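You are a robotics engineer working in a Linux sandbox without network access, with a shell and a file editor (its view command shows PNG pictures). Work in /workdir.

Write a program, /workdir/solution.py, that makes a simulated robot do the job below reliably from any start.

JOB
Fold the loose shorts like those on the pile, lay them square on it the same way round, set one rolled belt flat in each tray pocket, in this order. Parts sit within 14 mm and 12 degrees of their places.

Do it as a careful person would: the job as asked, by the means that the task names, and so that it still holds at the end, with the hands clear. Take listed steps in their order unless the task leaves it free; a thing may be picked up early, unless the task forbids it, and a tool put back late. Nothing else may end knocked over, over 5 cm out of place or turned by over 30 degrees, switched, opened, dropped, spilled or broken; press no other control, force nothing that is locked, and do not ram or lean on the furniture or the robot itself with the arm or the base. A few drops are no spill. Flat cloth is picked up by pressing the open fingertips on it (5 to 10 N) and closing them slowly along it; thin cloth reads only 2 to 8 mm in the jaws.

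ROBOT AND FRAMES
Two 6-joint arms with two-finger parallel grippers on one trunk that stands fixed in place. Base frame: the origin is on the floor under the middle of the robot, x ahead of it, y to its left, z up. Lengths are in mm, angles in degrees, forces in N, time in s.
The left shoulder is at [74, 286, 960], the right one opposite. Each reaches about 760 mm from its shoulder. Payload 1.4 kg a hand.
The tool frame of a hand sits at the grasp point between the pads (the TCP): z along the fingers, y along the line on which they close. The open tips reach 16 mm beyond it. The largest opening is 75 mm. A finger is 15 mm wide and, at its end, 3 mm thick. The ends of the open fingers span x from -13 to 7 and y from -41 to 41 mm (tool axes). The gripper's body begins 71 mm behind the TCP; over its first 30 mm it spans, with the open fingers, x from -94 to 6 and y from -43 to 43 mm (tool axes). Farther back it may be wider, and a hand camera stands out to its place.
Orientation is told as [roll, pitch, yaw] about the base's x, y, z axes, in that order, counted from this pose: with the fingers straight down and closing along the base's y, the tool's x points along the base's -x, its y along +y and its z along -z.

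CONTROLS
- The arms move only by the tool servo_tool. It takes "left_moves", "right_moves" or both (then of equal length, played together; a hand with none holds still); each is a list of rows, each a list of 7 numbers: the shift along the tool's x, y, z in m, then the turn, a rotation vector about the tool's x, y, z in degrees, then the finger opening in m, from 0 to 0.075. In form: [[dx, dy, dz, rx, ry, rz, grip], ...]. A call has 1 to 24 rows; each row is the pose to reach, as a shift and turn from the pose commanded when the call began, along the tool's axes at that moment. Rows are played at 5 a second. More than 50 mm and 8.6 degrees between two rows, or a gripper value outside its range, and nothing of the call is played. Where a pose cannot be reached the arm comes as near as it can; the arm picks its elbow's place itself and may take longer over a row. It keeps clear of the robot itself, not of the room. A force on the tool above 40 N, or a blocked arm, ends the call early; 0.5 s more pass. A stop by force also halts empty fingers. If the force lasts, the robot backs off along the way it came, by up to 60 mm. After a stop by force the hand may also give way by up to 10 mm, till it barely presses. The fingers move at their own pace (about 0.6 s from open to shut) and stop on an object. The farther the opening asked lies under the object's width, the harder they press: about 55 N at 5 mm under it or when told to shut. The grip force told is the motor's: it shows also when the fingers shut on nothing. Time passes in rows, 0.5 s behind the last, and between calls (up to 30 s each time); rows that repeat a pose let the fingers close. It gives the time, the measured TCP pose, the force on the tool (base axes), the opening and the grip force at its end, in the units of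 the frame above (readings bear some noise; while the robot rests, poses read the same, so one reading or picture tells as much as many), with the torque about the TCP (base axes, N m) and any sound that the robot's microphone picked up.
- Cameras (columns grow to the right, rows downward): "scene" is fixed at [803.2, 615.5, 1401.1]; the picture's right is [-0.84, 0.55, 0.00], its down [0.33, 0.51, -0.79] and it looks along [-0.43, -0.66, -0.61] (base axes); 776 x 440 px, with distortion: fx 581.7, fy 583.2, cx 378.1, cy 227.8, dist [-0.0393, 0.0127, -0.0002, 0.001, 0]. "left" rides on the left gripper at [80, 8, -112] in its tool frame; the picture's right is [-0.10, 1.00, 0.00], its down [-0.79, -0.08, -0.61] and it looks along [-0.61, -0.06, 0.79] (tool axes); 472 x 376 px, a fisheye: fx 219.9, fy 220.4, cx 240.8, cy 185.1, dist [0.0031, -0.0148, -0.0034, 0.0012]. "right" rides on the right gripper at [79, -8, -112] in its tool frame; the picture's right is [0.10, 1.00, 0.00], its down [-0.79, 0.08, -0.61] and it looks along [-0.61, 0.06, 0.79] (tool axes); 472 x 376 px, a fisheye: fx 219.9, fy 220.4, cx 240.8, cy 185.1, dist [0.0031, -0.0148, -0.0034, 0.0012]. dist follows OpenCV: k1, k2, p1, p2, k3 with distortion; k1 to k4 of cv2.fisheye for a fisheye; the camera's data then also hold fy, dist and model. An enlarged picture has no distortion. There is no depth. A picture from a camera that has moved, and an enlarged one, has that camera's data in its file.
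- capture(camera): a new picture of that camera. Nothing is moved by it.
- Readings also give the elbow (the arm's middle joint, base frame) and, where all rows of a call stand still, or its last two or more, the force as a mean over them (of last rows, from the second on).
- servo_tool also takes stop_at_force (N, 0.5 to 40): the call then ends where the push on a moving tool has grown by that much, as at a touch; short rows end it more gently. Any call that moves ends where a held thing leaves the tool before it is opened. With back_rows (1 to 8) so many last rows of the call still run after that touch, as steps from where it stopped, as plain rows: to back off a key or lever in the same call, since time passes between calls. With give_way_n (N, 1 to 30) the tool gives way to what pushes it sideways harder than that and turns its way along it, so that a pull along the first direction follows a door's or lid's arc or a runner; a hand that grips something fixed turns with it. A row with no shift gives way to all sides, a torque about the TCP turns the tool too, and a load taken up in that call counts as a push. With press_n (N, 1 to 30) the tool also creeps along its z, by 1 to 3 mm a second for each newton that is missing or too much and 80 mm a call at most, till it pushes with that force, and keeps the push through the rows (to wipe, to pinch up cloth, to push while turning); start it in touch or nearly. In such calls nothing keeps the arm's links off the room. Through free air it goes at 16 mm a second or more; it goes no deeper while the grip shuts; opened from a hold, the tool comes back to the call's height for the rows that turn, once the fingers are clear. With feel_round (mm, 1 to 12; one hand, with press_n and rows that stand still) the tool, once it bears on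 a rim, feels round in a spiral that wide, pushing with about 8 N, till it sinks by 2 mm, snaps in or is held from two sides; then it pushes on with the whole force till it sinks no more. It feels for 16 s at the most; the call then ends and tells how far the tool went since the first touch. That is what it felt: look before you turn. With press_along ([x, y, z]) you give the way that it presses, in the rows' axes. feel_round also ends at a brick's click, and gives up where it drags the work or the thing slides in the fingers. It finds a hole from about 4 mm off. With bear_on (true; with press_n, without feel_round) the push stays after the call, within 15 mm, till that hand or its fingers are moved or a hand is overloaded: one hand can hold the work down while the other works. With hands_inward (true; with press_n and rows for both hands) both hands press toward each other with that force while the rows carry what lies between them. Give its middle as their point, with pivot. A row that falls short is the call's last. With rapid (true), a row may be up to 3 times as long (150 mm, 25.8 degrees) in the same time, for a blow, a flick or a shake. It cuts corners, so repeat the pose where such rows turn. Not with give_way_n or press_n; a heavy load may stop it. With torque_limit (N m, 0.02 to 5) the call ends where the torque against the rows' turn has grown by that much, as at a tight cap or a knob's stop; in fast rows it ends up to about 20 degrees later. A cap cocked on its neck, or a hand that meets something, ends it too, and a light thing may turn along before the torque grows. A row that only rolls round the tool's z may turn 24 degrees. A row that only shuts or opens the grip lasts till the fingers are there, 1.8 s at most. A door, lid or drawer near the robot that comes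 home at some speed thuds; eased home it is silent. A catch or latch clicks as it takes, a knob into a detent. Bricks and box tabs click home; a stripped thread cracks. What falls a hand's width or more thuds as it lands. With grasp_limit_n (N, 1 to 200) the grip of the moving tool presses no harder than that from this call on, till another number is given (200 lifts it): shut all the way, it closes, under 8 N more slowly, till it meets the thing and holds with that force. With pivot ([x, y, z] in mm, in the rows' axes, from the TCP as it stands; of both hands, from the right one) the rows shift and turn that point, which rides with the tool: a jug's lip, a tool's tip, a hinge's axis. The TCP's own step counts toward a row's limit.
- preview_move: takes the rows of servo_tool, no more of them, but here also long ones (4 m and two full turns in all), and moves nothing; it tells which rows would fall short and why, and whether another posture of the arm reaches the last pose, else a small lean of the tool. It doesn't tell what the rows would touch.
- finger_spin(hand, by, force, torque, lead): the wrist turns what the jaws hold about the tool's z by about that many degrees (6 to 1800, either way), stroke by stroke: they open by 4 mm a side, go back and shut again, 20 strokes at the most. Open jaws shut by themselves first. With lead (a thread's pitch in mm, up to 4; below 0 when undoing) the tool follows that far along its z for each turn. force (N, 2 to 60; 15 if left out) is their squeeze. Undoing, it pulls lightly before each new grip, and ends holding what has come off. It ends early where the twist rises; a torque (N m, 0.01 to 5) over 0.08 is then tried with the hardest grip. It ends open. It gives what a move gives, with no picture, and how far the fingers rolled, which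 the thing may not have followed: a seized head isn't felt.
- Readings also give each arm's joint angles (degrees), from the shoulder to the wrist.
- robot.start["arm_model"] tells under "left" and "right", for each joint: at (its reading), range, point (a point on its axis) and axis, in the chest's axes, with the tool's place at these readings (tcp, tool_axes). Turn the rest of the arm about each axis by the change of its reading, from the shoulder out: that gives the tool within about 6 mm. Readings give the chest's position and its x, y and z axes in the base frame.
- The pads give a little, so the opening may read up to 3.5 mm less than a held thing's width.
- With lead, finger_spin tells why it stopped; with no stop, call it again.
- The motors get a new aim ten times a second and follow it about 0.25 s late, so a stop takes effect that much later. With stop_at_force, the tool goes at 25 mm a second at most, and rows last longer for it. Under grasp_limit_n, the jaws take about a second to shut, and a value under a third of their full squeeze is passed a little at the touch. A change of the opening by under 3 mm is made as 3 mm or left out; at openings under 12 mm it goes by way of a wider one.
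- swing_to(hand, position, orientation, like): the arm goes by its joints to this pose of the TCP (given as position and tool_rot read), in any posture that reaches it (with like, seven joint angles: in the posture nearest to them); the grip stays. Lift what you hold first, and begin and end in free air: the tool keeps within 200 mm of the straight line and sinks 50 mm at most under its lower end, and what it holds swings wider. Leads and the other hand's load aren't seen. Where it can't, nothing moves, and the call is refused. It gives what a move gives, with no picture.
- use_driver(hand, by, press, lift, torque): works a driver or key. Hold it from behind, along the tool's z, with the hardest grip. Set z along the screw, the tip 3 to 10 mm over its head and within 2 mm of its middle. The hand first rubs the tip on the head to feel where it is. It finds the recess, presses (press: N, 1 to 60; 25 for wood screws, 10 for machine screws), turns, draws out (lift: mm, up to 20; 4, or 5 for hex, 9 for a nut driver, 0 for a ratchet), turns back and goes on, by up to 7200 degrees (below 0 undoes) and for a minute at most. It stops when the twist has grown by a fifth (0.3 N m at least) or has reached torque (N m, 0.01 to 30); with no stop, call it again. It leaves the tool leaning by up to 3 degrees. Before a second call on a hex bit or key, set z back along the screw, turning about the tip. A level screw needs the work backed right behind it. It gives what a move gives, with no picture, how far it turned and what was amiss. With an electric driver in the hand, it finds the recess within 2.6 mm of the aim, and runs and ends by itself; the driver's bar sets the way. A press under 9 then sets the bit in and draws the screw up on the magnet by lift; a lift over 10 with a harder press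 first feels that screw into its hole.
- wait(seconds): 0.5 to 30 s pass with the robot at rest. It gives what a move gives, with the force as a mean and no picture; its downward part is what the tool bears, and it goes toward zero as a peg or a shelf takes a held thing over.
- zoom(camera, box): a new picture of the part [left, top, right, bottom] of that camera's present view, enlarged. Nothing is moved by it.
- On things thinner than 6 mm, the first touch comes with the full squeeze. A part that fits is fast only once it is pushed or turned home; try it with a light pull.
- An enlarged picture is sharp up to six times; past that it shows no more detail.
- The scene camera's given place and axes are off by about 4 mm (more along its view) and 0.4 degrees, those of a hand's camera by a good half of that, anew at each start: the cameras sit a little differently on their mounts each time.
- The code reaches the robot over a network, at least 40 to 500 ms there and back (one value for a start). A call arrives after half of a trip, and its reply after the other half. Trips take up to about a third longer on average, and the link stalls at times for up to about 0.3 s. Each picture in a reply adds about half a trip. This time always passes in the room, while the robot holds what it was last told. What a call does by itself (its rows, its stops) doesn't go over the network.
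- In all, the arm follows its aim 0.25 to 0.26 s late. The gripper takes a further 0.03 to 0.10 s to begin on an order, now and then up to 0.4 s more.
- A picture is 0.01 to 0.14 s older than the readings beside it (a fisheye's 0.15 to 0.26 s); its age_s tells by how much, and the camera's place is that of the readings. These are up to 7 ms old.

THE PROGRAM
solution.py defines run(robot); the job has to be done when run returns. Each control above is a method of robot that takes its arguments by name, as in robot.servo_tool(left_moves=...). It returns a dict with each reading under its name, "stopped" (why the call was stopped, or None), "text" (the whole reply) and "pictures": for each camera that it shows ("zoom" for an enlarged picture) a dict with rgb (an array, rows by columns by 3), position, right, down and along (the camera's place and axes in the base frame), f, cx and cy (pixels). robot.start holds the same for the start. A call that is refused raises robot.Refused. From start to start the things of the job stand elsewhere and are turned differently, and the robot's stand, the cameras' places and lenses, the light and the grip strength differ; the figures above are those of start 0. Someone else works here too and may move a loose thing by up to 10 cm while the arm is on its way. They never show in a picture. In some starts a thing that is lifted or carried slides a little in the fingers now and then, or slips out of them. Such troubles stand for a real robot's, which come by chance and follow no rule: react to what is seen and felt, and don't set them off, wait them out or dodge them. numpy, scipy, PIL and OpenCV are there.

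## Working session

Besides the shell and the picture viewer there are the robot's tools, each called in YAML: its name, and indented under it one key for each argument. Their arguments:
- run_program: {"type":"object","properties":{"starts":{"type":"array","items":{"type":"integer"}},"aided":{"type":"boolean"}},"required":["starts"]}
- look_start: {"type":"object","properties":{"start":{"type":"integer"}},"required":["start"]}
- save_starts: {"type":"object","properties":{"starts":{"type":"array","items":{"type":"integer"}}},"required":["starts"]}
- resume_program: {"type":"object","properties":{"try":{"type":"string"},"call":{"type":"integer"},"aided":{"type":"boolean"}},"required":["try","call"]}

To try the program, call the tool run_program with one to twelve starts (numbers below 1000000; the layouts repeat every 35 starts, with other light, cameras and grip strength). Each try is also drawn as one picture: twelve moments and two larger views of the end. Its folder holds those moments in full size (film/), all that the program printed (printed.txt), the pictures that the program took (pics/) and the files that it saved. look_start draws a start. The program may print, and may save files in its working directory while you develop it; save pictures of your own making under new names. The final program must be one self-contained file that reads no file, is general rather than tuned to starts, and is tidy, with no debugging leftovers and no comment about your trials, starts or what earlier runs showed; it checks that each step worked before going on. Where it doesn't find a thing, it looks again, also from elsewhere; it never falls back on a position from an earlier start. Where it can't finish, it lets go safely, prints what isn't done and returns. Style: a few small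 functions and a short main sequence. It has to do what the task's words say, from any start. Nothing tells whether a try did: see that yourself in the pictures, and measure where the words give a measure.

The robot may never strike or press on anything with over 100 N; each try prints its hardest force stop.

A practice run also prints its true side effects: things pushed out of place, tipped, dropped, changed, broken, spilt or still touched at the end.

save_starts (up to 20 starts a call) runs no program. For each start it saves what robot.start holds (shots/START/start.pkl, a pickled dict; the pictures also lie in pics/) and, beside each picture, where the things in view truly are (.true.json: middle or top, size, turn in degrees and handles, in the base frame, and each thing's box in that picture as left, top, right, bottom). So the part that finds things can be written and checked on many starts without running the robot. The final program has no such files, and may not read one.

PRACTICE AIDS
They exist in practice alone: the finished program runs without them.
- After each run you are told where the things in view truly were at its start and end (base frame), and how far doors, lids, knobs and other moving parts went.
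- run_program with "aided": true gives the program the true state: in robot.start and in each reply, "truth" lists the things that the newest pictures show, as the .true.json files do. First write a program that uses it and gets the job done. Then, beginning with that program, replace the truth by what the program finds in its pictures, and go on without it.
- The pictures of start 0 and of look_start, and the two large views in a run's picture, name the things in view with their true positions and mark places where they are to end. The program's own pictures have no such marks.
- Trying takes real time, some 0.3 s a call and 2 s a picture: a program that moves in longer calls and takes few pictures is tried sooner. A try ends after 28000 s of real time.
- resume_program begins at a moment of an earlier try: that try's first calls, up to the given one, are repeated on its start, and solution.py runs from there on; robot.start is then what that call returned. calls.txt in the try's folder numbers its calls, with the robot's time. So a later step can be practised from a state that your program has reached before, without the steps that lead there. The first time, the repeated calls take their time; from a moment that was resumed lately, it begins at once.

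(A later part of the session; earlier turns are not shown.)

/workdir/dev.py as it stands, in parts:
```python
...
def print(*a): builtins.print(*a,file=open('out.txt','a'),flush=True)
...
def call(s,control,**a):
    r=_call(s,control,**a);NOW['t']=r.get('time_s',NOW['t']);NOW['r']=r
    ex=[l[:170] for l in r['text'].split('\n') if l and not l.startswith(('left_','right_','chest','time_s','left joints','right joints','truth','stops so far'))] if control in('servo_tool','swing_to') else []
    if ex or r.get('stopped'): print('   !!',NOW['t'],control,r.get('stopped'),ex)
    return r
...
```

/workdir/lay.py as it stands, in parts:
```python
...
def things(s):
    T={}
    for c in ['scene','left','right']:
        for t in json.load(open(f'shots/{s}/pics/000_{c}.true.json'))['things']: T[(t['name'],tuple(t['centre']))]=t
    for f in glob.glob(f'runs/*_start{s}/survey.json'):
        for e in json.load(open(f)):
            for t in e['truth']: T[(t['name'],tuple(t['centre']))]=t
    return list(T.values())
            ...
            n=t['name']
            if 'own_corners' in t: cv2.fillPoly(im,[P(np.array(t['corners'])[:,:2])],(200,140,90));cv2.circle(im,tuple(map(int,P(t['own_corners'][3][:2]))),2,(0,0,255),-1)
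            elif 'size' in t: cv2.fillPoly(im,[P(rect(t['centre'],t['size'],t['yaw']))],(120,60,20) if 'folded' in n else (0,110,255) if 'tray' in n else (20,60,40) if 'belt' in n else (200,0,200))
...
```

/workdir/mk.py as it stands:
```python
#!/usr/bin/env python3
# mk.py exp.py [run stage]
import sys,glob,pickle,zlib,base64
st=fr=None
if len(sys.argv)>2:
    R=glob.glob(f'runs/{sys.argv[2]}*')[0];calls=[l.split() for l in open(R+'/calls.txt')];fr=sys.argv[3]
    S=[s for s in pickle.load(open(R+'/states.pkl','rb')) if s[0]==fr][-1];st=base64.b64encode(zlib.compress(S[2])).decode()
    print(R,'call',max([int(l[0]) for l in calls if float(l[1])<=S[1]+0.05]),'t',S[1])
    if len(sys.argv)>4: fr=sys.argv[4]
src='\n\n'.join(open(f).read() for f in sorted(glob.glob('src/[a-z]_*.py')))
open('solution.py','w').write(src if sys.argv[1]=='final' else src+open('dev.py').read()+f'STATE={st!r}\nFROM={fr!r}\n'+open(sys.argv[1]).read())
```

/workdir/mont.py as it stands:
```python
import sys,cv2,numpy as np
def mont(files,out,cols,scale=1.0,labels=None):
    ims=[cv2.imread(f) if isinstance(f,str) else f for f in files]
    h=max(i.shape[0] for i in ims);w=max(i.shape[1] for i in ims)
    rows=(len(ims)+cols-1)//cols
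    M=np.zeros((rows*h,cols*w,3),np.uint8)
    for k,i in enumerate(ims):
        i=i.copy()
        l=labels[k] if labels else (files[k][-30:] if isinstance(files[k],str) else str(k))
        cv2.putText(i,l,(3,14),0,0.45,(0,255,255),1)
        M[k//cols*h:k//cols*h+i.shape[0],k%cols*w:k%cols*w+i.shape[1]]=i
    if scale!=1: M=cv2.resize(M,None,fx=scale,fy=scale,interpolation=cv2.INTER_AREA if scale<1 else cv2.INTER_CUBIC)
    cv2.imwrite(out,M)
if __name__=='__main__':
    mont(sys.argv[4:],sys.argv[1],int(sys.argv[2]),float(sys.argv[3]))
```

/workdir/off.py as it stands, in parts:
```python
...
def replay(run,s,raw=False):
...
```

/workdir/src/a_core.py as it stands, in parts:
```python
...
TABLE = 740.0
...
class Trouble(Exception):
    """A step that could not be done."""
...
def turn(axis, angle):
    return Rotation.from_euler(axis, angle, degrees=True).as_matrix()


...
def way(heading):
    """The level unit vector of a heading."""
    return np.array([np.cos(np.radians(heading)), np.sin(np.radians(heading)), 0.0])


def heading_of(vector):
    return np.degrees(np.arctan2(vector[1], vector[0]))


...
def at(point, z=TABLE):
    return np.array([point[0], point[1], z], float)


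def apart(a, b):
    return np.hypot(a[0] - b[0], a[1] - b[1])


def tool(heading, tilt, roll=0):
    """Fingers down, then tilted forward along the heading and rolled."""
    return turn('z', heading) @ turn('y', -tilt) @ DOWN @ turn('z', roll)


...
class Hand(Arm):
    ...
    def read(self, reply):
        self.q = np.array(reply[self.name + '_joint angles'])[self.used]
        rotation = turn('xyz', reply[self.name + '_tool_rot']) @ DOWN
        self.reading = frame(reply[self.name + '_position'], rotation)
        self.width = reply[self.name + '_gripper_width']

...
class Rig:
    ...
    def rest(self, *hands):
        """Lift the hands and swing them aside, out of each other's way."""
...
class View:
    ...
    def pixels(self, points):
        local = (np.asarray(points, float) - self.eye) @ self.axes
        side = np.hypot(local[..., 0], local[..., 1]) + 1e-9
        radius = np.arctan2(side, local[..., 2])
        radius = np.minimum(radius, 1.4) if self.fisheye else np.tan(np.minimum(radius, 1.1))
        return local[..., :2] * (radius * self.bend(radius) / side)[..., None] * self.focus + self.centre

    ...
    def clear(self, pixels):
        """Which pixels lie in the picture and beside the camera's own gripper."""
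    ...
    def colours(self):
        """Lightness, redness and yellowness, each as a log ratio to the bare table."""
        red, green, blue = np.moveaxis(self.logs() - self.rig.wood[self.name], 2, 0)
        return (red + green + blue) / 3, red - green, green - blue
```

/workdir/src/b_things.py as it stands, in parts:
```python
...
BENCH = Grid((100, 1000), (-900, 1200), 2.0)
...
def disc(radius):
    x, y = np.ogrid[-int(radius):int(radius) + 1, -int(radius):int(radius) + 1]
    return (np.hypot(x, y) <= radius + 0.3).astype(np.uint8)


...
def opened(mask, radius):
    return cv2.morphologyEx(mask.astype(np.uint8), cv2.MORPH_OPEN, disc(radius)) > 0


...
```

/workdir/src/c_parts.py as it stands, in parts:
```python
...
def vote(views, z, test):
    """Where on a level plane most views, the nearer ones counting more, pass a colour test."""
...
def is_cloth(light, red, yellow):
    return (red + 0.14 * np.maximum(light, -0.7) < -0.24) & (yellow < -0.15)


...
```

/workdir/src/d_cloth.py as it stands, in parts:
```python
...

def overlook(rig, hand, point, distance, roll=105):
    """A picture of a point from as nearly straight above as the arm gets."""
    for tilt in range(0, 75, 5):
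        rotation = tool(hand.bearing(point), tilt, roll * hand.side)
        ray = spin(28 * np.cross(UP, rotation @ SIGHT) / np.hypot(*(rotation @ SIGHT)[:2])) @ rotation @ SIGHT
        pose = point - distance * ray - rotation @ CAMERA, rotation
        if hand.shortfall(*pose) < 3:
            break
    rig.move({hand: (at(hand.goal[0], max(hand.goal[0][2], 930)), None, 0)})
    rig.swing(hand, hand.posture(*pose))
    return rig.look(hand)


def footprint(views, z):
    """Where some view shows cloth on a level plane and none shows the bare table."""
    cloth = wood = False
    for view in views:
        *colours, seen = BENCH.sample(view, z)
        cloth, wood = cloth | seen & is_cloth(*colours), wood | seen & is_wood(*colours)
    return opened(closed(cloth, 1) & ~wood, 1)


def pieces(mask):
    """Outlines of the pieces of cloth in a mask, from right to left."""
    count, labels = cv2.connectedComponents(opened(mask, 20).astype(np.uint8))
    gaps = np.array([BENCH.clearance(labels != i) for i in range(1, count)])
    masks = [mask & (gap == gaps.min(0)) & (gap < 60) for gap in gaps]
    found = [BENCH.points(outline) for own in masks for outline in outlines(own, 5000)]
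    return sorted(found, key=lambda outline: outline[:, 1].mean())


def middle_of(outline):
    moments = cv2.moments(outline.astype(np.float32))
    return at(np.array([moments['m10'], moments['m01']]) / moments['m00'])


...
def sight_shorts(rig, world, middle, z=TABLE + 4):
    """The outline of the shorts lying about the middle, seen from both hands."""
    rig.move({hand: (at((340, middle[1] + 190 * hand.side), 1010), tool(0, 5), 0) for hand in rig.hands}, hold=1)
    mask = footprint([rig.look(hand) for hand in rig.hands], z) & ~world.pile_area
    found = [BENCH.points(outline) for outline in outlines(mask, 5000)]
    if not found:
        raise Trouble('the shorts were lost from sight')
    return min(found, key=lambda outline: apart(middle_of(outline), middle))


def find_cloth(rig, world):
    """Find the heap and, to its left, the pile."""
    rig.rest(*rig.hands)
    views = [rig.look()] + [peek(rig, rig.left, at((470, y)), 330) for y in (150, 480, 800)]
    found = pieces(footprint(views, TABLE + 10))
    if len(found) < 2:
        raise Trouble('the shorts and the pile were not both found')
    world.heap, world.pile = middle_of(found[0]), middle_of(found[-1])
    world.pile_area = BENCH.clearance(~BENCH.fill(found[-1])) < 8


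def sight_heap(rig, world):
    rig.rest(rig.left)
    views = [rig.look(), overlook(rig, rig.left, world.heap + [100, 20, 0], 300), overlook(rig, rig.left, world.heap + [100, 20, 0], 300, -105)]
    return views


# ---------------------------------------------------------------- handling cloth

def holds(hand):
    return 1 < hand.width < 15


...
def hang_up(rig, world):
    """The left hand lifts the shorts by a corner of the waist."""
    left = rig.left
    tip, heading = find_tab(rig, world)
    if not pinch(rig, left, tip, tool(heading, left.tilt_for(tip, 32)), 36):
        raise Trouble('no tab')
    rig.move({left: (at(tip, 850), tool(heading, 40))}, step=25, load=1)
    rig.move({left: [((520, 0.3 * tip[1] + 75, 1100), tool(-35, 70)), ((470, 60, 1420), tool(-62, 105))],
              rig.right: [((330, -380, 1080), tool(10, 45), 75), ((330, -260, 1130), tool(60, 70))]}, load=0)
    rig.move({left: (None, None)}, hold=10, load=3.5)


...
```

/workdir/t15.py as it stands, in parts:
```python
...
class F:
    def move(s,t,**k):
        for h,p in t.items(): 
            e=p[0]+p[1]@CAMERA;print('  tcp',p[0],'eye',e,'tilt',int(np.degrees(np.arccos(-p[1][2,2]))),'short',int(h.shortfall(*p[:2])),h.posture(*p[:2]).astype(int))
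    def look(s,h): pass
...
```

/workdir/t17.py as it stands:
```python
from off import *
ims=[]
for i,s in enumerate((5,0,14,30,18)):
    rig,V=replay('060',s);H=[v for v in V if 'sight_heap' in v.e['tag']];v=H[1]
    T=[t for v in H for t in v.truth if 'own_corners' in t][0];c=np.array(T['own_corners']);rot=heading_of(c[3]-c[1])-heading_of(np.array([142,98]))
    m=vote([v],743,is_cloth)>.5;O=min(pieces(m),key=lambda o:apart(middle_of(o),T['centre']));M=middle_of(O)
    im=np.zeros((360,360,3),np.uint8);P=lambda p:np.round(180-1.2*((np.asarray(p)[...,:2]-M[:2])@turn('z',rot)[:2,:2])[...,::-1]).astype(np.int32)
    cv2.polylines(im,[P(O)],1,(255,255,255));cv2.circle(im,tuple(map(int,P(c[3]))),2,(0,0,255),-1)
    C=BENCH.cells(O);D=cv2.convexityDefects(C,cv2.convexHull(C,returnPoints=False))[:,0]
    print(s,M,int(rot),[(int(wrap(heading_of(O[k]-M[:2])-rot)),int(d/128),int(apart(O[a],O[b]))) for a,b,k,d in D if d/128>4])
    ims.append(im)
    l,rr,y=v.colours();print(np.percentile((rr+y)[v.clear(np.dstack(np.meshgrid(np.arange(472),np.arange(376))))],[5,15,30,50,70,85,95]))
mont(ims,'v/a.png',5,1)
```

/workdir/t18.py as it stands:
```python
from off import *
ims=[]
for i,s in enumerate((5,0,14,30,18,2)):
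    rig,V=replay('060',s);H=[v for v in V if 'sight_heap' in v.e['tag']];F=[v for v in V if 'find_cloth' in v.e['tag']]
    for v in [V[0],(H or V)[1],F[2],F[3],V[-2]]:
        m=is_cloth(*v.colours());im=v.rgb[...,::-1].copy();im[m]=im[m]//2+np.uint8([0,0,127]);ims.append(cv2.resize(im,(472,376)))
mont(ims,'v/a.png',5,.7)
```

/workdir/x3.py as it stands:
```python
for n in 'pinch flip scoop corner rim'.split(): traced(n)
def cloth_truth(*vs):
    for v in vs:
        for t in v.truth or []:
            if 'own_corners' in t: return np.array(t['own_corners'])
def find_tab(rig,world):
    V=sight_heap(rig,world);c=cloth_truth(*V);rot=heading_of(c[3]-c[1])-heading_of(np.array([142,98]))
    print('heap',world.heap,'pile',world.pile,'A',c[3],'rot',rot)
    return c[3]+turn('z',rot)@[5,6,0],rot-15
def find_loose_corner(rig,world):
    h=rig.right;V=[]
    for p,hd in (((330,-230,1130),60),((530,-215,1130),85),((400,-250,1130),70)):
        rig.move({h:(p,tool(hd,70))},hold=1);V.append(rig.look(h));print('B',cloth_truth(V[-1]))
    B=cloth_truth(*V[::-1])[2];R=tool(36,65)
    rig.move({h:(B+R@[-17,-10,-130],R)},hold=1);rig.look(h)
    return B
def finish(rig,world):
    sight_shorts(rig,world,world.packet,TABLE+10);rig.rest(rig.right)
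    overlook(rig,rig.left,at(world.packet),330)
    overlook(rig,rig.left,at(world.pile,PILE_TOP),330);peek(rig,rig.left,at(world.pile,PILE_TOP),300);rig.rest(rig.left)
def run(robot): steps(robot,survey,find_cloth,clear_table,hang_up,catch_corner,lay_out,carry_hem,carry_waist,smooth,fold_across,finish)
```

View /workdir/v/a.png

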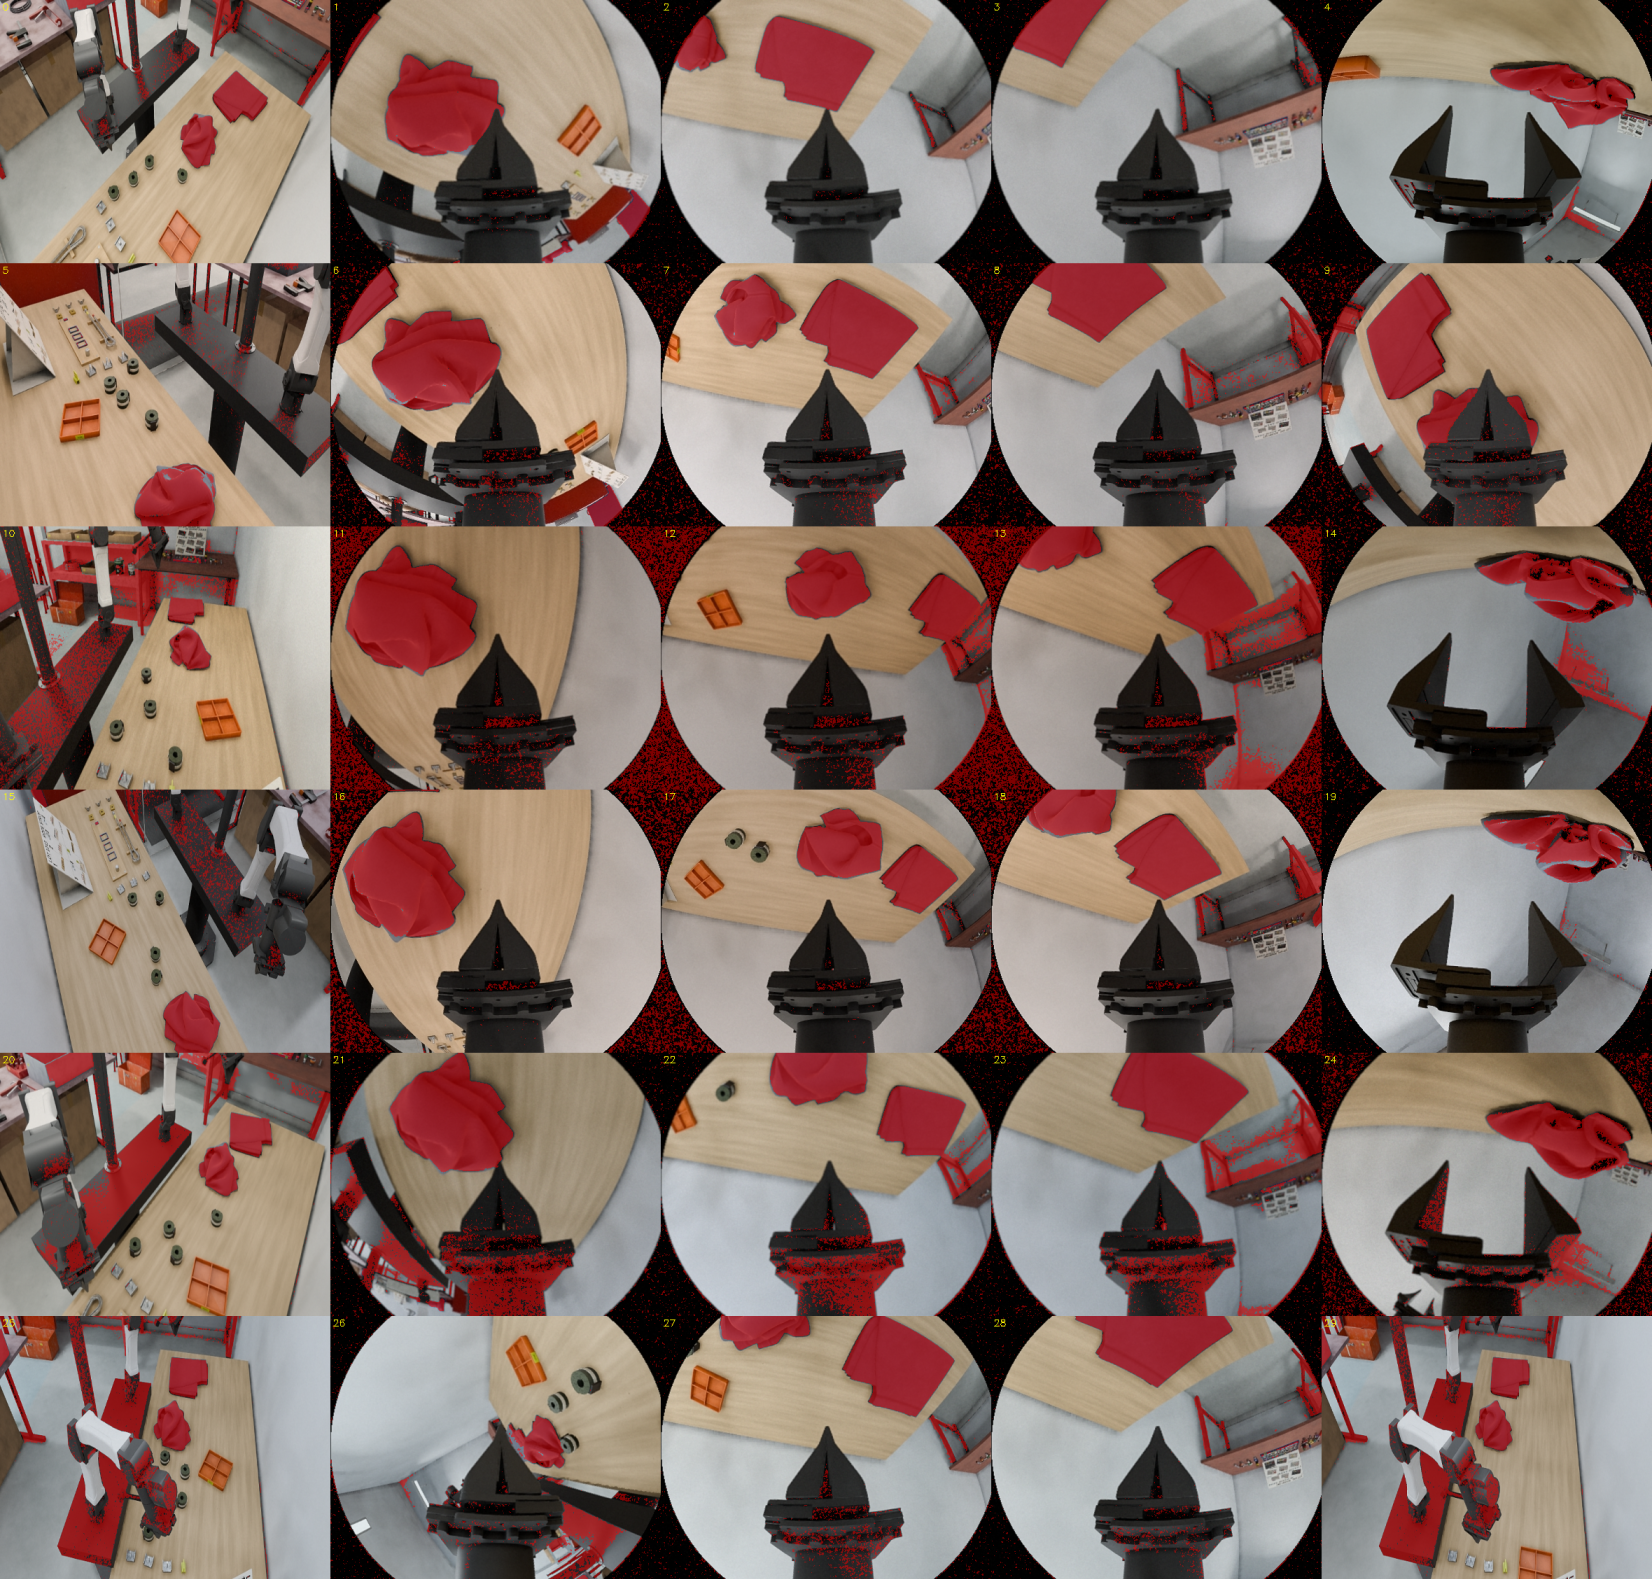

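```bash
cd /workdir; cat > t19.py <<'E'
from off import *
import lay
def med(v,P):
    px=v.pixels(P);ok=v.clear(px)
    if ok.mean()<.5: return None
    u,w=px[ok].astype(int).T;return np.array([np.median(c[w,u]) for c in v.colours()])
g=np.array([[x,y,0] for x in range(-30,31,5) for y in range(-30,31,5)])
for run,S in (('060',(5,0,14,30,18,2)),('058',(12,20,25,26,31,6))):
  for s in S:
    rig,V=replay(run,s);T=[t for t in lay.things(s) if 'own_corners' in t][0]
    for cam in ('scene','left','right'):
        W=[v for v in V if v.name==cam]
        f=lambda P:np.median([m for v in W for m in [med(v,P)] if m is not None] or [[0,0,0]],axis=0)
        c=f(g+at(T['centre'],800));b=f(g+[60,130,860])
        print(s,cam[0],'cloth',c,round(c[1]+c[2],2),'base',b,round(b[1]+b[2],2),'neutral',round(float(rig.wood[cam][2]-rig.wood[cam][0]),2))
E
python3 t19.py
```

```text
5 s cloth [-0.62 -0.31 -0.39] -0.7 base [-0.84 -0.14 -0.17] -0.31 neutral -0.33
5 l cloth [-0.78 -0.3  -0.34] -0.64 base [-0.74 -0.12 -0.14] -0.26 neutral -0.22
5 r cloth [-0.61 -0.3  -0.38] -0.68 base [-1.   -0.15 -0.19] -0.34 neutral -0.25
0 s cloth [-0.76 -0.32 -0.39] -0.71 base [-0.53 -0.13 -0.17] -0.3 neutral -0.34
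0 l cloth [-0.82 -0.32 -0.4 ] -0.72 base [-0.82 -0.13 -0.18] -0.31 neutral -0.3
0 r cloth [-0.74 -0.32 -0.41] -0.74 base [-1.01 -0.17 -0.23] -0.4 neutral -0.26
14 s cloth [-0.59 -0.28 -0.4 ] -0.68 base [-1.08 -0.15 -0.23] -0.38 neutral -0.38
14 l cloth [-0.99 -0.33 -0.45] -0.77 base [-1.36 -0.14 -0.23] -0.37 neutral -0.42
14 r cloth [-0.65 -0.28 -0.39] -0.67 base [-1.12 -0.15 -0.23] -0.38 neutral -0.29
30 s cloth [-0.64 -0.32 -0.38] -0.7 base [-1.09 -0.14 -0.2 ] -0.34 neutral -0.24
30 l cloth [-0.71 -0.31 -0.38] -0.68 base [-0.95 -0.12 -0.18] -0.31 neutral -0.34
30 r cloth [-0.55 -0.23 -0.3 ] -0.53 base [-1.07 -0.11 -0.17] -0.28 neutral -0.23
18 s cloth [-0.63 -0.29 -0.36] -0.65 base [-0.85 -0.16 -0.2 ] -0.36 neutral -0.3
18 l cloth [-0.69 -0.34 -0.42] -0.76 base [-0.54 -0.16 -0.21] -0.38 neutral -0.24
18 r cloth [-0.73 -0.31 -0.4 ] -0.71 base [-1.12 -0.18 -0.25] -0.43 neutral -0.35
2 s cloth [-0.68 -0.33 -0.42] -0.75 base [-1.11 -0.17 -0.25] -0.42 neutral -0.27
2 l cloth [-0.72 -0.32 -0.4 ] -0.72 base [-0.86 -0.14 -0.19] -0.33 neutral -0.23
2 r cloth [-0.73 -0.31 -0.39] -0.7 base [-0.86 -0.16 -0.22] -0.37 neutral -0.25
12 s cloth [-0.56 -0.31 -0.38] -0.69 base [-1.04 -0.17 -0.23] -0.41 neutral -0.22
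12 l cloth [-0.6  -0.31 -0.36] -0.67 base [-0.99 -0.15 -0.2 ] -0.35 neutral -0.11
12 r cloth [-0.69 -0.3  -0.38] -0.68 base [-0.89 -0.17 -0.23] -0.4 neutral -0.19
20 s cloth [-0.53 -0.31 -0.35] -0.67 base [-0.94 -0.17 -0.2 ] -0.37 neutral -0.23
20 l cloth [-0.86 -0.37 -0.39] -0.75 base [-0.85 -0.17 -0.2 ] -0.37 neutral -0.12
20 r cloth [-0.56 -0.23 -0.3 ] -0.53 base [-0.84 -0.19 -0.21] -0.4 neutral -0.16
25 s cloth [-0.58 -0.32 -0.4 ] -0.72 base [-0.76 -0.16 -0.19] -0.35 neutral 0.01
25 l cloth [-0.84 -0.34 -0.4 ] -0.74 base [-1.18 -0.15 -0.2 ] -0.36 neutral -0.28
25 r cloth [-0.58 -0.31 -0.4 ] -0.71 base [-1.   -0.17 -0.24] -0.41 neutral -0.32
26 s cloth [-0.81 -0.36 -0.44] -0.8 base [-0.93 -0.18 -0.25] -0.43 neutral -0.27
26 l cloth [-0.82 -0.37 -0.44] -0.81 base [-0.8  -0.18 -0.24] -0.42 neutral -0.22
26 r cloth [-0.7  -0.34 -0.42] -0.76 base [-0.84 -0.19 -0.25] -0.44 neutral -0.28
31 s cloth [-0.65 -0.36 -0.44] -0.8 base [-0.9  -0.19 -0.23] -0.42 neutral -0.25
31 l cloth [-0.95 -0.39 -0.45] -0.84 base [-1.28 -0.18 -0.23] -0.42 neutral -0.25
31 r cloth [-0.61 -0.32 -0.4 ] -0.72 base [-0.77 -0.17 -0.21] -0.38 neutral -0.33
6 s cloth [-0.74 -0.22 -0.3 ] -0.52 base [-0.27 -0.08 -0.1 ] -0.19 neutral -0.4
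6 l cloth [-0.58 -0.29 -0.39] -0.68 base [-0.34 -0.12 -0.17] -0.29 neutral -0.38
6 r cloth [-0.51 -0.24 -0.34] -0.58 base [-0.34 -0.1  -0.14] -0.24 neutral -0.38
```

```bash
cd /workdir; python3 - <<'E'
s=open('src/c_parts.py').read()
s=s.replace('''    return (red + 0.14 * np.maximum(light, -0.7) < -0.24) & (yellow < -0.15)''','''    """Clearly bluer than grey, or a paler sheen right beside that."""
    blue = -red - yellow
    typical = np.median(np.r_[blue[(blue > 0.52) & (light > -1.6)], 0.65])
    sure = opened((cv2.blur(blue, (3, 3)) > 0.75 * typical) & (yellow < -0.15), 2)
    return (cv2.dilate(sure.astype(np.uint8), disc(4)) > 0) & (blue > 0.45 * typical)''')
open('src/c_parts.py','w').write(s)
E
python3 t18.py; cp v/a.png v/b.png; python3 t17.py; python3 -c "
import cv2,numpy as np
a=cv2.imread('v/a.png');b=cv2.imread('v/b.png');b=cv2.resize(b,None,fx=.6,fy=.6,interpolation=cv2.INTER_AREA);a=cv2.resize(a,(b.shape[1],int(a.shape[0]*b.shape[1]/a.shape[1])),interpolation=cv2.INTER_AREA);cv2.imwrite('v/a.png',np.vstack([a,b]))"
```

```text
5 [480.11  47.58 740.  ] 0 [(-133, 4, 17), (-42, 15, 168), (-11, 18, 62), (41, 23, 93), (86, 12, 87), (174, 9, 38)]
[-0.68 -0.36 -0.2   0.01  0.04  0.07  0.22]
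0 [487.83 257.81 740.  ] 28 [(-175, 4, 45), (-134, 4, 35), (-63, 17, 127), (-45, 11, 60), (-7, 18, 60), (39, 21, 86), (88, 19, 96), (149, 11, 80)]
[-0.74 -0.62 -0.26  0.    0.03  0.06  0.13]
14 [483.81 478.2  740.  ] 26 [(-133, 11, 89), (-104, 7, 72), (-42, 12, 58), (-4, 17, 63), (45, 22, 85), (85, 16, 72), (134, 13, 76)]
[-0.79 -0.67 -0.33 -0.3   0.07  0.11  0.15]
30 [473.34 515.91 740.  ] 8 [(179, 4, 70), (-138, 11, 77), (-43, 13, 63), (-1, 18, 60), (50, 23, 82), (83, 12, 68), (126, 9, 41)]
[-0.7  -0.56 -0.26 -0.08  0.03  0.06  0.1 ]
18 [349.6  420.82 740.  ] 10 [(-133, 9, 74), (-99, 5, 54), (-50, 15, 75), (-2, 18, 63), (47, 23, 84), (81, 12, 80), (133, 12, 37)]
[-0.81 -0.61 -0.3  -0.05  0.04  0.07  0.14]
```

View /workdir/v/a.png

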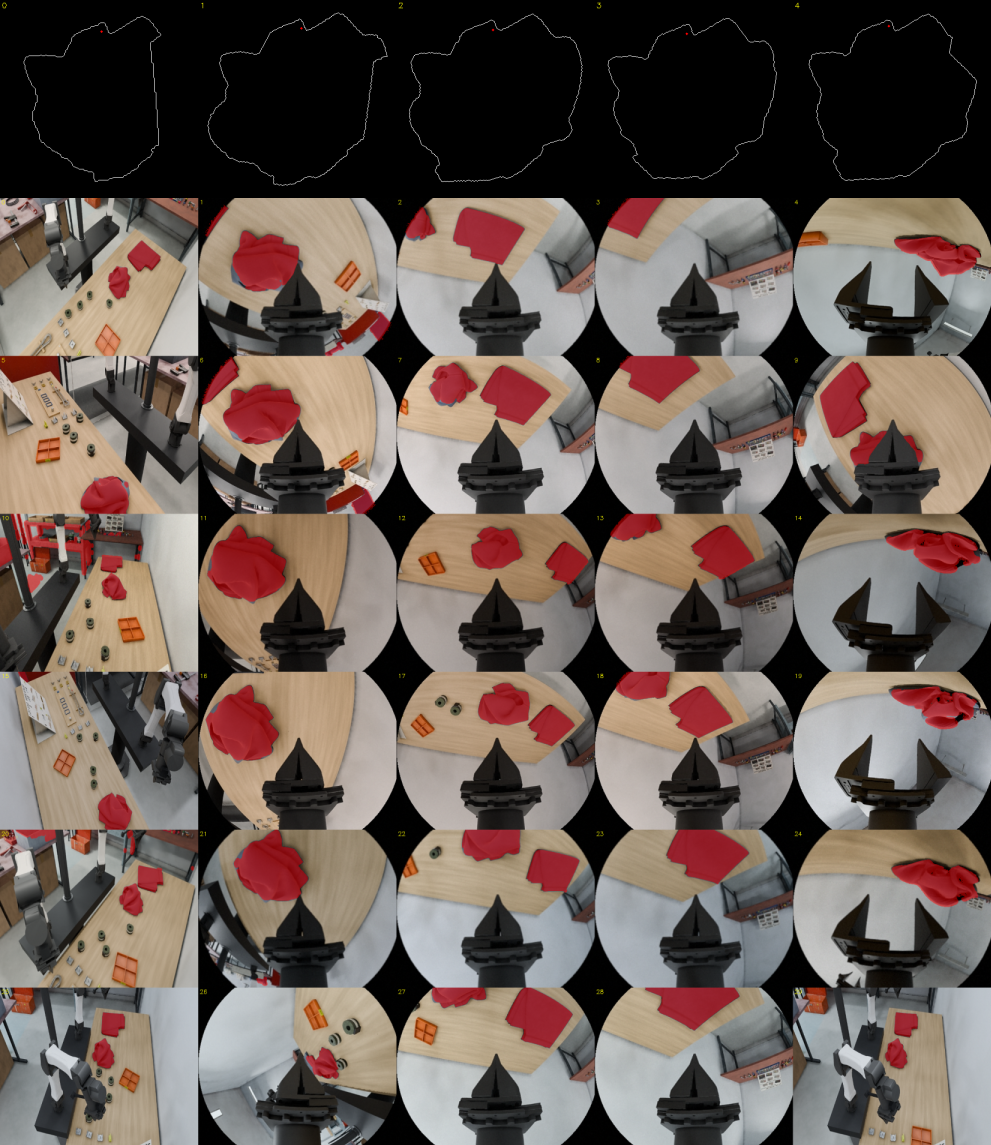

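```bash
cd /workdir; python3 - <<'E'
s=open('src/d_cloth.py').read()
a=s.index('def footprint(');b=s.index('def pieces(')
s=s[:a]+s[b:]
s=s.replace("mask = footprint([rig.look(hand) for hand in rig.hands], z) & ~world.pile_area","mask = (vote([rig.look(hand) for hand in rig.hands], z, is_cloth) > 0.5) & ~world.pile_area")
s=s.replace("pieces(footprint(views, TABLE + 10))","pieces(vote(views, TABLE + 20, is_cloth) > 0.6)")
a=s.index('def sight_heap(');b=s.index('# ---------------------------------------------------------------- handling cloth')
s=s[:a]+'''def peeping_corner(outline):
    """The tip and heading of a flat corner that peeps out beside a flap on a heap's far side, or None."""
    cells, middle, corners = BENCH.cells(outline), middle_of(outline), []
    for *ends, bottom, depth in cv2.convexityDefects(cells, cv2.convexHull(cells, returnPoints=False))[:, 0]:
        flap, tip = sorted(outline[ends], key=lambda end: end[1])
        if depth * BENCH.cell / 256 > 9 and abs(heading_of(tip - middle[:2])) < 55 and apart(tip, outline[bottom]) < 30:
            corners.append((apart(tip, outline[bottom]), at(tip), heading_of(flap - tip) + 65))
    return min(corners, key=lambda found: found[0])[1:] if corners else None


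def find_tab(rig, world):
    """Where to pinch the heap, and along which heading, so as to get a corner of the waist."""
    rig.rest(rig.left)
    for offset in ((100, 20, 0), (130, 50, 0), (120, -10, 0)):
        found = pieces(vote([overlook(rig, rig.left, world.heap + offset, 300)], TABLE + 3, is_cloth) > 0.5)
        outline = min(found, key=lambda outline: apart(middle_of(outline), world.heap), default=None)
        tab = found and peeping_corner(outline)
        if tab:
            return tab[0] + 9 * way(tab[1] + 155), tab[1]
    raise Trouble('no corner of the waist shows')


'''+s[b:]
s=s.replace("def overlook(rig, hand, point, distance, roll=105):","def overlook(rig, hand, point, distance):").replace("tilt, roll * hand.side)","tilt, 105 * hand.side)")
open('src/d_cloth.py','w').write(s)
E
cat > t17.py <<'E'
from off import *
for i,s in enumerate((5,0,14,30,18)):
    rig,V=replay('060',s);H=[v for v in V if 'sight_heap' in v.e['tag']];v=H[1]
    T=[t for v in H for t in v.truth if 'own_corners' in t][0];c=np.array(T['own_corners']);rot=heading_of(c[3]-c[1])-heading_of(np.array([142,98]))
    m=vote([v],743,is_cloth)>.5;O=min(pieces(m),key=lambda o:apart(middle_of(o),T['centre']))
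    t,h=peeping_corner(O);print(s,turn('z',-rot)@(t-c[3]),turn('z',-rot)@(t+9*way(h+155)-c[3]),h-rot)
    F=[v for v in V if 'find_cloth' in v.e['tag']];print('   ',[(middle_of(o),len(o)) for o in pieces(vote(F,TABLE+20,is_cloth)>.6)])
E
python3 t17.py
```

```text
5 [13.  2. -2.] [ 6.19  7.89 -2.  ] -15.837652954278298
    [(array([480.21,  36.26, 740.  ]), 381), (array([519.74, 444.91, 740.  ]), 549)]
0 [14.44  3.53 -2.  ] [ 7.72  9.51 -2.  ] -16.657042325222903
    [(array([503.76, 250.13, 740.  ]), 363), (array([492.88, 589.71, 740.  ]), 536)]
14 [14.76  2.68 -2.  ] [ 8.06  8.69 -2.  ] -16.897478499126407
    [(array([491.79, 479.33, 740.  ]), 358), (array([402.6 , 955.43, 740.  ]), 565)]
30 [14.29  0.89 -2.  ] [ 7.53  6.83 -2.  ] -16.269520969244283
    [(array([475.17, 515.94, 740.  ]), 359), (array([494.75, 864.6 , 740.  ]), 531)]
18 [ 8.76  3.51 -2.  ] [ 2.04  9.5  -2.  ] -16.72004996667433
    [(array([352.35, 422.73, 740.  ]), 408), (array([396.18, 805.16, 740.  ]), 517)]
```

```bash
cd /workdir; python3 - <<'E'
s=open('src/d_cloth.py').read()
s=s.replace("tab[0] + 9 * way(tab[1] + 155)","tab[0] + 10 * way(tab[1] + 170)")
s=s.replace('''    rig.move({left: [((520, 0.3 * tip[1] + 75, 1100), tool(-35, 70)), ((470, 60, 1420), tool(-62, 105))],
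              rig.right: [((330, -380, 1080), tool(10, 45), 75), ((330, -260, 1130), tool(60, 70))]}, load=0)
    rig.move({left: (None, None)}, hold=10, load=3.5)
''','''    rig.move({left: [((520, 0.3 * tip[1] + 75, 1100), tool(-35, 70)), ((470, 60, 1420), tool(-62, 105))]}, load=3.5)
    rig.move({rig.right: [((330, -380, 1080), tool(10, 45), 75), ((330, -260, 1130), tool(60, 70))]}, load=0)
    if not holds(left):
        raise Trouble('slipped')
''')
open('src/d_cloth.py','w').write(s)
s=open('x3.py').read()
a=s.index('def find_tab');b=s.index('def find_loose')
s=s[:a]+s[b:]
s=s.replace("'pinch flip scoop corner rim'","'pinch flip scoop corner rim find_tab'").replace("print('B',cloth_truth(V[-1]))","print('B',cloth_truth(V[-1])[2:].tolist())")
open('x3.py','w').write(s)
s=open('dev.py').read()
s=s.replace("'truth','stops so far'))]","'truth','stops so far','hardest','stopped in'))]")
open('dev.py','w').write(s)
E
./mk.py x3.py; python3 -c "import solution"
```

```text
(no output)
```

run_program:
  starts: [5,0,14,30,2,18]
  aided: true

```text
start 5: the program ran to its end; ended at 423 s after 267 calls; force stops 0; side effects: work shorts is still touched; picture: runs/061_start5/film.png
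truly, at the start (base frame, mm): blue work shorts middle [489.0, 44.0, 773.0], its own corners (two of the hem, then the upper outer ends) [[443.0, 60.0, 741.0], [441.0, -54.0, 741.0], [548.0, -76.0, 747.0], [583.0, 44.0, 742.0]], the middle of its top edge [511.0, -30.0, 741.0], 18% lying open; orange tray middle [680.0, -356.0, 751.0], turned -85.0 degrees; rolled belt middle [352.0, -369.0, 758.0], turned -151.0 degrees; rolled belt middle [323.0, -481.0, 758.0], turned -66.0 degrees; rolled belt middle [530.0, -169.0, 758.0], turned -95.0 degrees; rolled belt middle [359.0, -256.0, 758.0], turned -165.0 degrees; clip body middle [320.0, -560.0, 759.0], turned -86.0 degrees; clip body middle [405.0, -564.0, 759.0], turned -97.0 degrees; clip body middle [490.0, -568.0, 759.0], turned -81.0 degrees; lot tag middle [565.0, -560.0, 759.0], turned -82.0 degrees
truly, at the end (base frame, mm): blue work shorts middle [492.0, -192.0, 750.0], its own corners (two of the hem, then the upper outer ends) [[283.0, -340.0, 762.0], [262.0, -322.0, 744.0], [718.0, -208.0, 751.0], [699.0, -223.0, 770.0]], the middle of its top edge [704.0, -59.0, 748.0], 46% lying open; orange tray middle [684.0, -367.0, 751.0], turned -80.0 degrees; rolled belt middle [331.0, -381.0, 758.0], turned -154.0 degrees; rolled belt middle [323.0, -481.0, 758.0], turned -66.0 degrees; rolled belt middle [399.0, -444.0, 758.0], turned -134.0 degrees; rolled belt middle [420.0, -383.0, 758.0], turned -169.0 degrees; lot tag middle [565.0, -560.0, 759.0], turned -82.0 degrees; clip body middle [490.0, -568.0, 759.0], turned -81.0 degrees; clip body middle [405.0, -564.0, 759.0], turned -97.0 degrees; clip body middle [320.0, -560.0, 759.0], turned -86.0 degrees
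rld)
                               ~^^^^^^^^^^^
  File "solution.py", line 1217, in fold_across
    raise Trouble('scoop')
<run_path>.Trouble: scoop

start 0: the program ran to its end; ended at 491 s after 320 calls; force stops 0; side effects: none; picture: runs/061_start0/film.png
truly, at the start (base frame, mm): blue work shorts middle [502.0, 260.0, 773.0], its own corners (two of the hem, then the upper outer ends) [[454.0, 252.0, 741.0], [507.0, 150.0, 741.0], [611.0, 182.0, 747.0], [585.0, 304.0, 742.0]], the middle of its top edge [557.0, 205.0, 741.0], 18% lying open; orange tray middle [664.0, -195.0, 751.0], turned 157.0 degrees; rolled belt middle [431.0, -27.0, 758.0], turned 160.0 degrees; rolled belt middle [360.0, -319.0, 758.0], turned 90.0 degrees; rolled belt middle [483.0, -180.0, 758.0], turned -83.0 degrees; rolled belt middle [498.0, -279.0, 758.0], turned -80.0 degrees; clip body middle [370.0, -410.0, 759.0], turned -86.0 degrees; looped wire rope middle [380.0, -715.0, 759.0], turned -90.0 degrees; clip body middle [455.0, -414.0, 759.0], turned -97.0 degrees; rope rest middle [380.0, -700.0, 747.0], turned -90.0 degrees; clip body middle [540.0, -418.0, 759.0], turned -81.0 degrees
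truly, at the end (base frame, mm): blue work shorts middle [540.0, 139.0, 759.0], its own corners (two of the hem, then the upper outer ends) [[467.0, 63.0, 751.0], [489.0, 124.0, 741.0], [659.0, 99.0, 747.0], [652.0, 84.0, 768.0]], the middle of its top edge [604.0, 255.0, 756.0], 21% lying open; orange tray middle [739.0, -339.0, 751.0], turned 180.0 degrees; rolled belt middle [613.0, -612.0, 758.0], turned 94.0 degrees; rolled belt middle [438.0, -74.0, 767.0], turned -56.0 degrees; rolled belt middle [618.0, -531.0, 758.0], turned -121.0 degrees; rolled belt middle [479.0, -331.0, 758.0], turned -86.0 degrees; clip body middle [370.0, -410.0, 759.0], turned -86.0 degrees; clip body middle [455.0, -414.0, 759.0], turned -97.0 degrees; clip body middle [540.0, -418.0, 759.0], turned -81.0 degrees; folded work shorts middle [502.0, 572.0, 764.0], turned -95.0 degrees; folded work shorts middle [493.0, 566.0, 748.0], turned -97.0 degrees; looped wire rope middle [380.0, -715.0, 759.0], turned -90.0 degrees; lot tag middle [615.0, -410.0, 759.0], turned -82.0 degrees; rope rest middle [380.0, -700.0, 747.0], turned -90.0 degrees

start 14: the program ran to its end; ended at 375 s after 259 calls; force stops 0; side effects: none; picture: runs/061_start14/film.png
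truly, at the start (base frame, mm): blue work shorts middle [492.0, 488.0, 773.0], its own corners (two of the hem, then the upper outer ends) [[444.0, 482.0, 741.0], [493.0, 378.0, 741.0], [598.0, 406.0, 747.0], [576.0, 529.0, 742.0]], the middle of its top edge [544.0, 431.0, 741.0], 18% lying open; orange tray middle [658.0, 125.0, 751.0], turned -70.0 degrees; rolled belt middle [300.0, 254.0, 758.0], turned 9.0 degrees; rolled belt middle [263.0, -30.0, 758.0], turned 149.0 degrees; rolled belt middle [369.0, 88.0, 758.0], turned -110.0 degrees; rolled belt middle [509.0, -71.0, 758.0], turned -16.0 degrees; clip body middle [270.0, -160.0, 759.0], turned -86.0 degrees; clip body middle [355.0, -164.0, 759.0], turned -97.0 degrees; clip body middle [440.0, -168.0, 759.0], turned -81.0 degrees; lot tag middle [515.0, -160.0, 759.0], turned -82.0 degrees
truly, at the end (base frame, mm): blue work shorts middle [493.0, 274.0, 761.0], its own corners (two of the hem, then the upper outer ends) [[353.0, 325.0, 745.0], [327.0, 152.0, 746.0], [669.0, 321.0, 747.0], [467.0, 394.0, 741.0]], the middle of its top edge [619.0, 391.0, 746.0], 28% lying open; orange tray middle [678.0, -150.0, 751.0], turned -90.0 degrees; rolled belt middle [515.0, -537.0, 758.0], turned -85.0 degrees; rolled belt middle [515.0, -291.0, 758.0], turned 97.0 degrees; rolled belt middle [508.0, -375.0, 758.0], turned -171.0 degrees; rolled belt middle [511.0, -455.0, 758.0], turned -66.0 degrees; lot tag middle [515.0, -160.0, 759.0], turned -82.0 degrees; clip body middle [440.0, -168.0, 759.0], turned -81.0 degrees
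rld)
                               ~^^^^^^^^^^^
  File "solution.py", line 1193, in carry_waist
    raise Trouble('waist')
<run_path>.Trouble: waist

start 30: the program ran to its end; ended at 350 s after 256 calls; force stops 0; side effects: none; picture: runs/061_start30/film.png
truly, at the start (base frame, mm): blue work shorts middle [477.0, 528.0, 773.0], its own corners (two of the hem, then the upper outer ends) [[429.0, 537.0, 741.0], [444.0, 423.0, 741.0], [552.0, 416.0, 747.0], [570.0, 541.0, 742.0]], the middle of its top edge [509.0, 457.0, 741.0], 18% lying open; orange tray middle [703.0, 32.0, 751.0], turned -54.0 degrees; rolled belt middle [357.0, -5.0, 758.0], turned 134.0 degrees; rolled belt middle [500.0, -77.0, 758.0], turned 36.0 degrees; rolled belt middle [539.0, 293.0, 758.0], turned -92.0 degrees; rolled belt middle [503.0, 212.0, 758.0], turned 11.0 degrees; looped wire rope middle [380.0, -465.0, 759.0], turned -90.0 degrees; rope rest middle [380.0, -450.0, 747.0], turned -90.0 degrees; clip body middle [370.0, -160.0, 759.0], turned -86.0 degrees; clip body middle [455.0, -164.0, 759.0], turned -97.0 degrees; clip body middle [540.0, -168.0, 759.0], turned -81.0 degrees; clip saddle middle [375.0, -730.0, 744.0], turned -96.0 degrees; clip saddle middle [460.0, -730.0, 744.0], turned -85.0 degrees; lot tag middle [615.0, -160.0, 759.0], turned -82.0 degrees
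truly, at the end (base frame, mm): blue work shorts middle [603.0, 195.0, 754.0], its own corners (two of the hem, then the upper outer ends) [[610.0, -4.0, 741.0], [599.0, 308.0, 744.0], [549.0, 390.0, 746.0], [396.0, 94.0, 747.0]], the middle of its top edge [449.0, 255.0, 744.0], 49% lying open; orange tray middle [753.0, -150.0, 751.0], turned -89.0 degrees; rolled belt middle [620.0, -277.0, 758.0], turned 92.0 degrees; rolled belt middle [615.0, -360.0, 758.0], turned 3.0 degrees; rolled belt middle [615.0, -529.0, 758.0], turned 164.0 degrees; rolled belt middle [614.0, -445.0, 758.0], turned -53.0 degrees; clip body middle [370.0, -160.0, 759.0], turned -86.0 degrees; clip body middle [455.0, -164.0, 759.0], turned -97.0 degrees; clip body middle [540.0, -168.0, 759.0], turned -81.0 degrees; lot tag middle [615.0, -160.0, 759.0], turned -82.0 degrees
rig,world)
                               ~^^^^^^^^^^^
  File "solution.py", line 1181, in carry_hem
    raise Trouble('hem')
<run_path>.Trouble: hem

start 2: the program ran to its end; ended at 555 s after 346 calls; force stops 1, the hardest at 40 N; side effects: work shorts is still touched; picture: runs/061_start2/film.png
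truly, at the start (base frame, mm): blue work shorts middle [331.0, 276.0, 773.0], its own corners (two of the hem, then the upper outer ends) [[285.0, 292.0, 741.0], [285.0, 177.0, 741.0], [392.0, 156.0, 747.0], [425.0, 278.0, 742.0]], the middle of its top edge [354.0, 202.0, 741.0], 18% lying open; orange tray middle [600.0, 76.0, 751.0], turned -22.0 degrees; rolled belt middle [284.0, -268.0, 758.0], turned -61.0 degrees; rolled belt middle [427.0, -108.0, 758.0], turned -57.0 degrees; rolled belt middle [430.0, 30.0, 758.0], turned 175.0 degrees; rolled belt middle [310.0, 85.0, 758.0], turned 119.0 degrees; clip body middle [220.0, -360.0, 759.0], turned -86.0 degrees; clip body middle [305.0, -364.0, 759.0], turned -97.0 degrees; clip body middle [390.0, -368.0, 759.0], turned -81.0 degrees; lot tag middle [465.0, -360.0, 759.0], turned -82.0 degrees
truly, at the end (base frame, mm): blue work shorts middle [478.0, -149.0, 758.0], its own corners (two of the hem, then the upper outer ends) [[312.0, -35.0, 742.0], [258.0, -100.0, 745.0], [675.0, -211.0, 742.0], [692.0, -124.0, 754.0]], the middle of its top edge [557.0, -198.0, 741.0], 29% lying open; orange tray middle [617.0, -351.0, 751.0], turned 0.0 degrees; rolled belt middle [475.0, -473.0, 758.0], turned -92.0 degrees; rolled belt middle [467.0, -555.0, 758.0], turned -115.0 degrees; rolled belt middle [465.0, -716.0, 758.0], turned 79.0 degrees; rolled belt middle [461.0, -635.0, 758.0], turned 14.0 degrees; lot tag middle [465.0, -360.0, 759.0], turned -82.0 degrees; clip body middle [390.0, -368.0, 759.0], turned -81.0 degrees; clip body middle [305.0, -364.0, 759.0], turned -97.0 degrees; clip body middle [220.0, -360.0, 759.0], turned -86.0 degrees
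rld)
                               ~^^^^^^^^^^^
  File "solution.py", line 1217, in fold_across
    raise Trouble('scoop')
<run_path>.Trouble: scoop

start 18: the program ran to its end; ended at 428 s after 290 calls; force stops 0; side effects: strop leaflet is still touched; picture: runs/061_start18/film.png
truly, at the start (base frame, mm): blue work shorts middle [365.0, 428.0, 773.0], its own corners (two of the hem, then the upper outer ends) [[317.0, 436.0, 741.0], [335.0, 323.0, 741.0], [444.0, 320.0, 747.0], [458.0, 445.0, 742.0]], the middle of its top edge [399.0, 359.0, 741.0], 18% lying open; orange tray middle [554.0, -72.0, 751.0], turned 17.0 degrees; rolled belt middle [393.0, -68.0, 758.0], turned -9.0 degrees; rolled belt middle [310.0, -4.0, 758.0], turned 97.0 degrees; rolled belt middle [228.0, -153.0, 758.0], turned 10.0 degrees; rolled belt middle [465.0, 175.0, 758.0], turned -117.0 degrees; looped wire rope middle [230.0, -565.0, 759.0], turned -90.0 degrees; rope rest middle [230.0, -550.0, 747.0], turned -90.0 degrees; clip body middle [305.0, -264.0, 759.0], turned -97.0 degrees; clip body middle [220.0, -260.0, 759.0], turned -86.0 degrees; clip body middle [390.0, -268.0, 759.0], turned -81.0 degrees; lot tag middle [465.0, -260.0, 759.0], turned -82.0 degrees; leaflet middle [639.0, -550.0, 873.0], turned -90.0 degrees
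truly, at the end (base frame, mm): blue work shorts middle [492.0, -88.0, 749.0], its own corners (two of the hem, then the upper outer ends) [[290.0, -227.0, 752.0], [291.0, -141.0, 741.0], [711.0, -108.0, 747.0], [732.0, -126.0, 758.0]], the middle of its top edge [708.0, 55.0, 751.0], 45% lying open; orange tray middle [654.0, -260.0, 751.0], turned 2.0 degrees; rolled belt middle [531.0, -233.0, 758.0], turned -19.0 degrees; rolled belt middle [464.0, -467.0, 758.0], turned 24.0 degrees; rolled belt middle [462.0, -384.0, 758.0], turned -89.0 degrees; rolled belt middle [466.0, -550.0, 758.0], turned 161.0 degrees; lot tag middle [465.0, -260.0, 759.0], turned -82.0 degrees; clip body middle [390.0, -268.0, 759.0], turned -81.0 degrees; clip body middle [305.0, -264.0, 759.0], turned -97.0 degrees; clip body middle [220.0, -260.0, 759.0], turned -86.0 degrees; leaflet middle [650.0, -551.0, 873.0], turned -93.0 degrees; looped wire rope middle [230.0, -565.0, 759.0], turned -90.0 degrees; rope rest middle [230.0, -550.0, 747.0], turned -90.0 degrees
rld)
                               ~^^^^^^^^^^^
  File "solution.py", line 1217, in fold_across
    raise Trouble('scoop')
<run_path>.Trouble: scoop
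```

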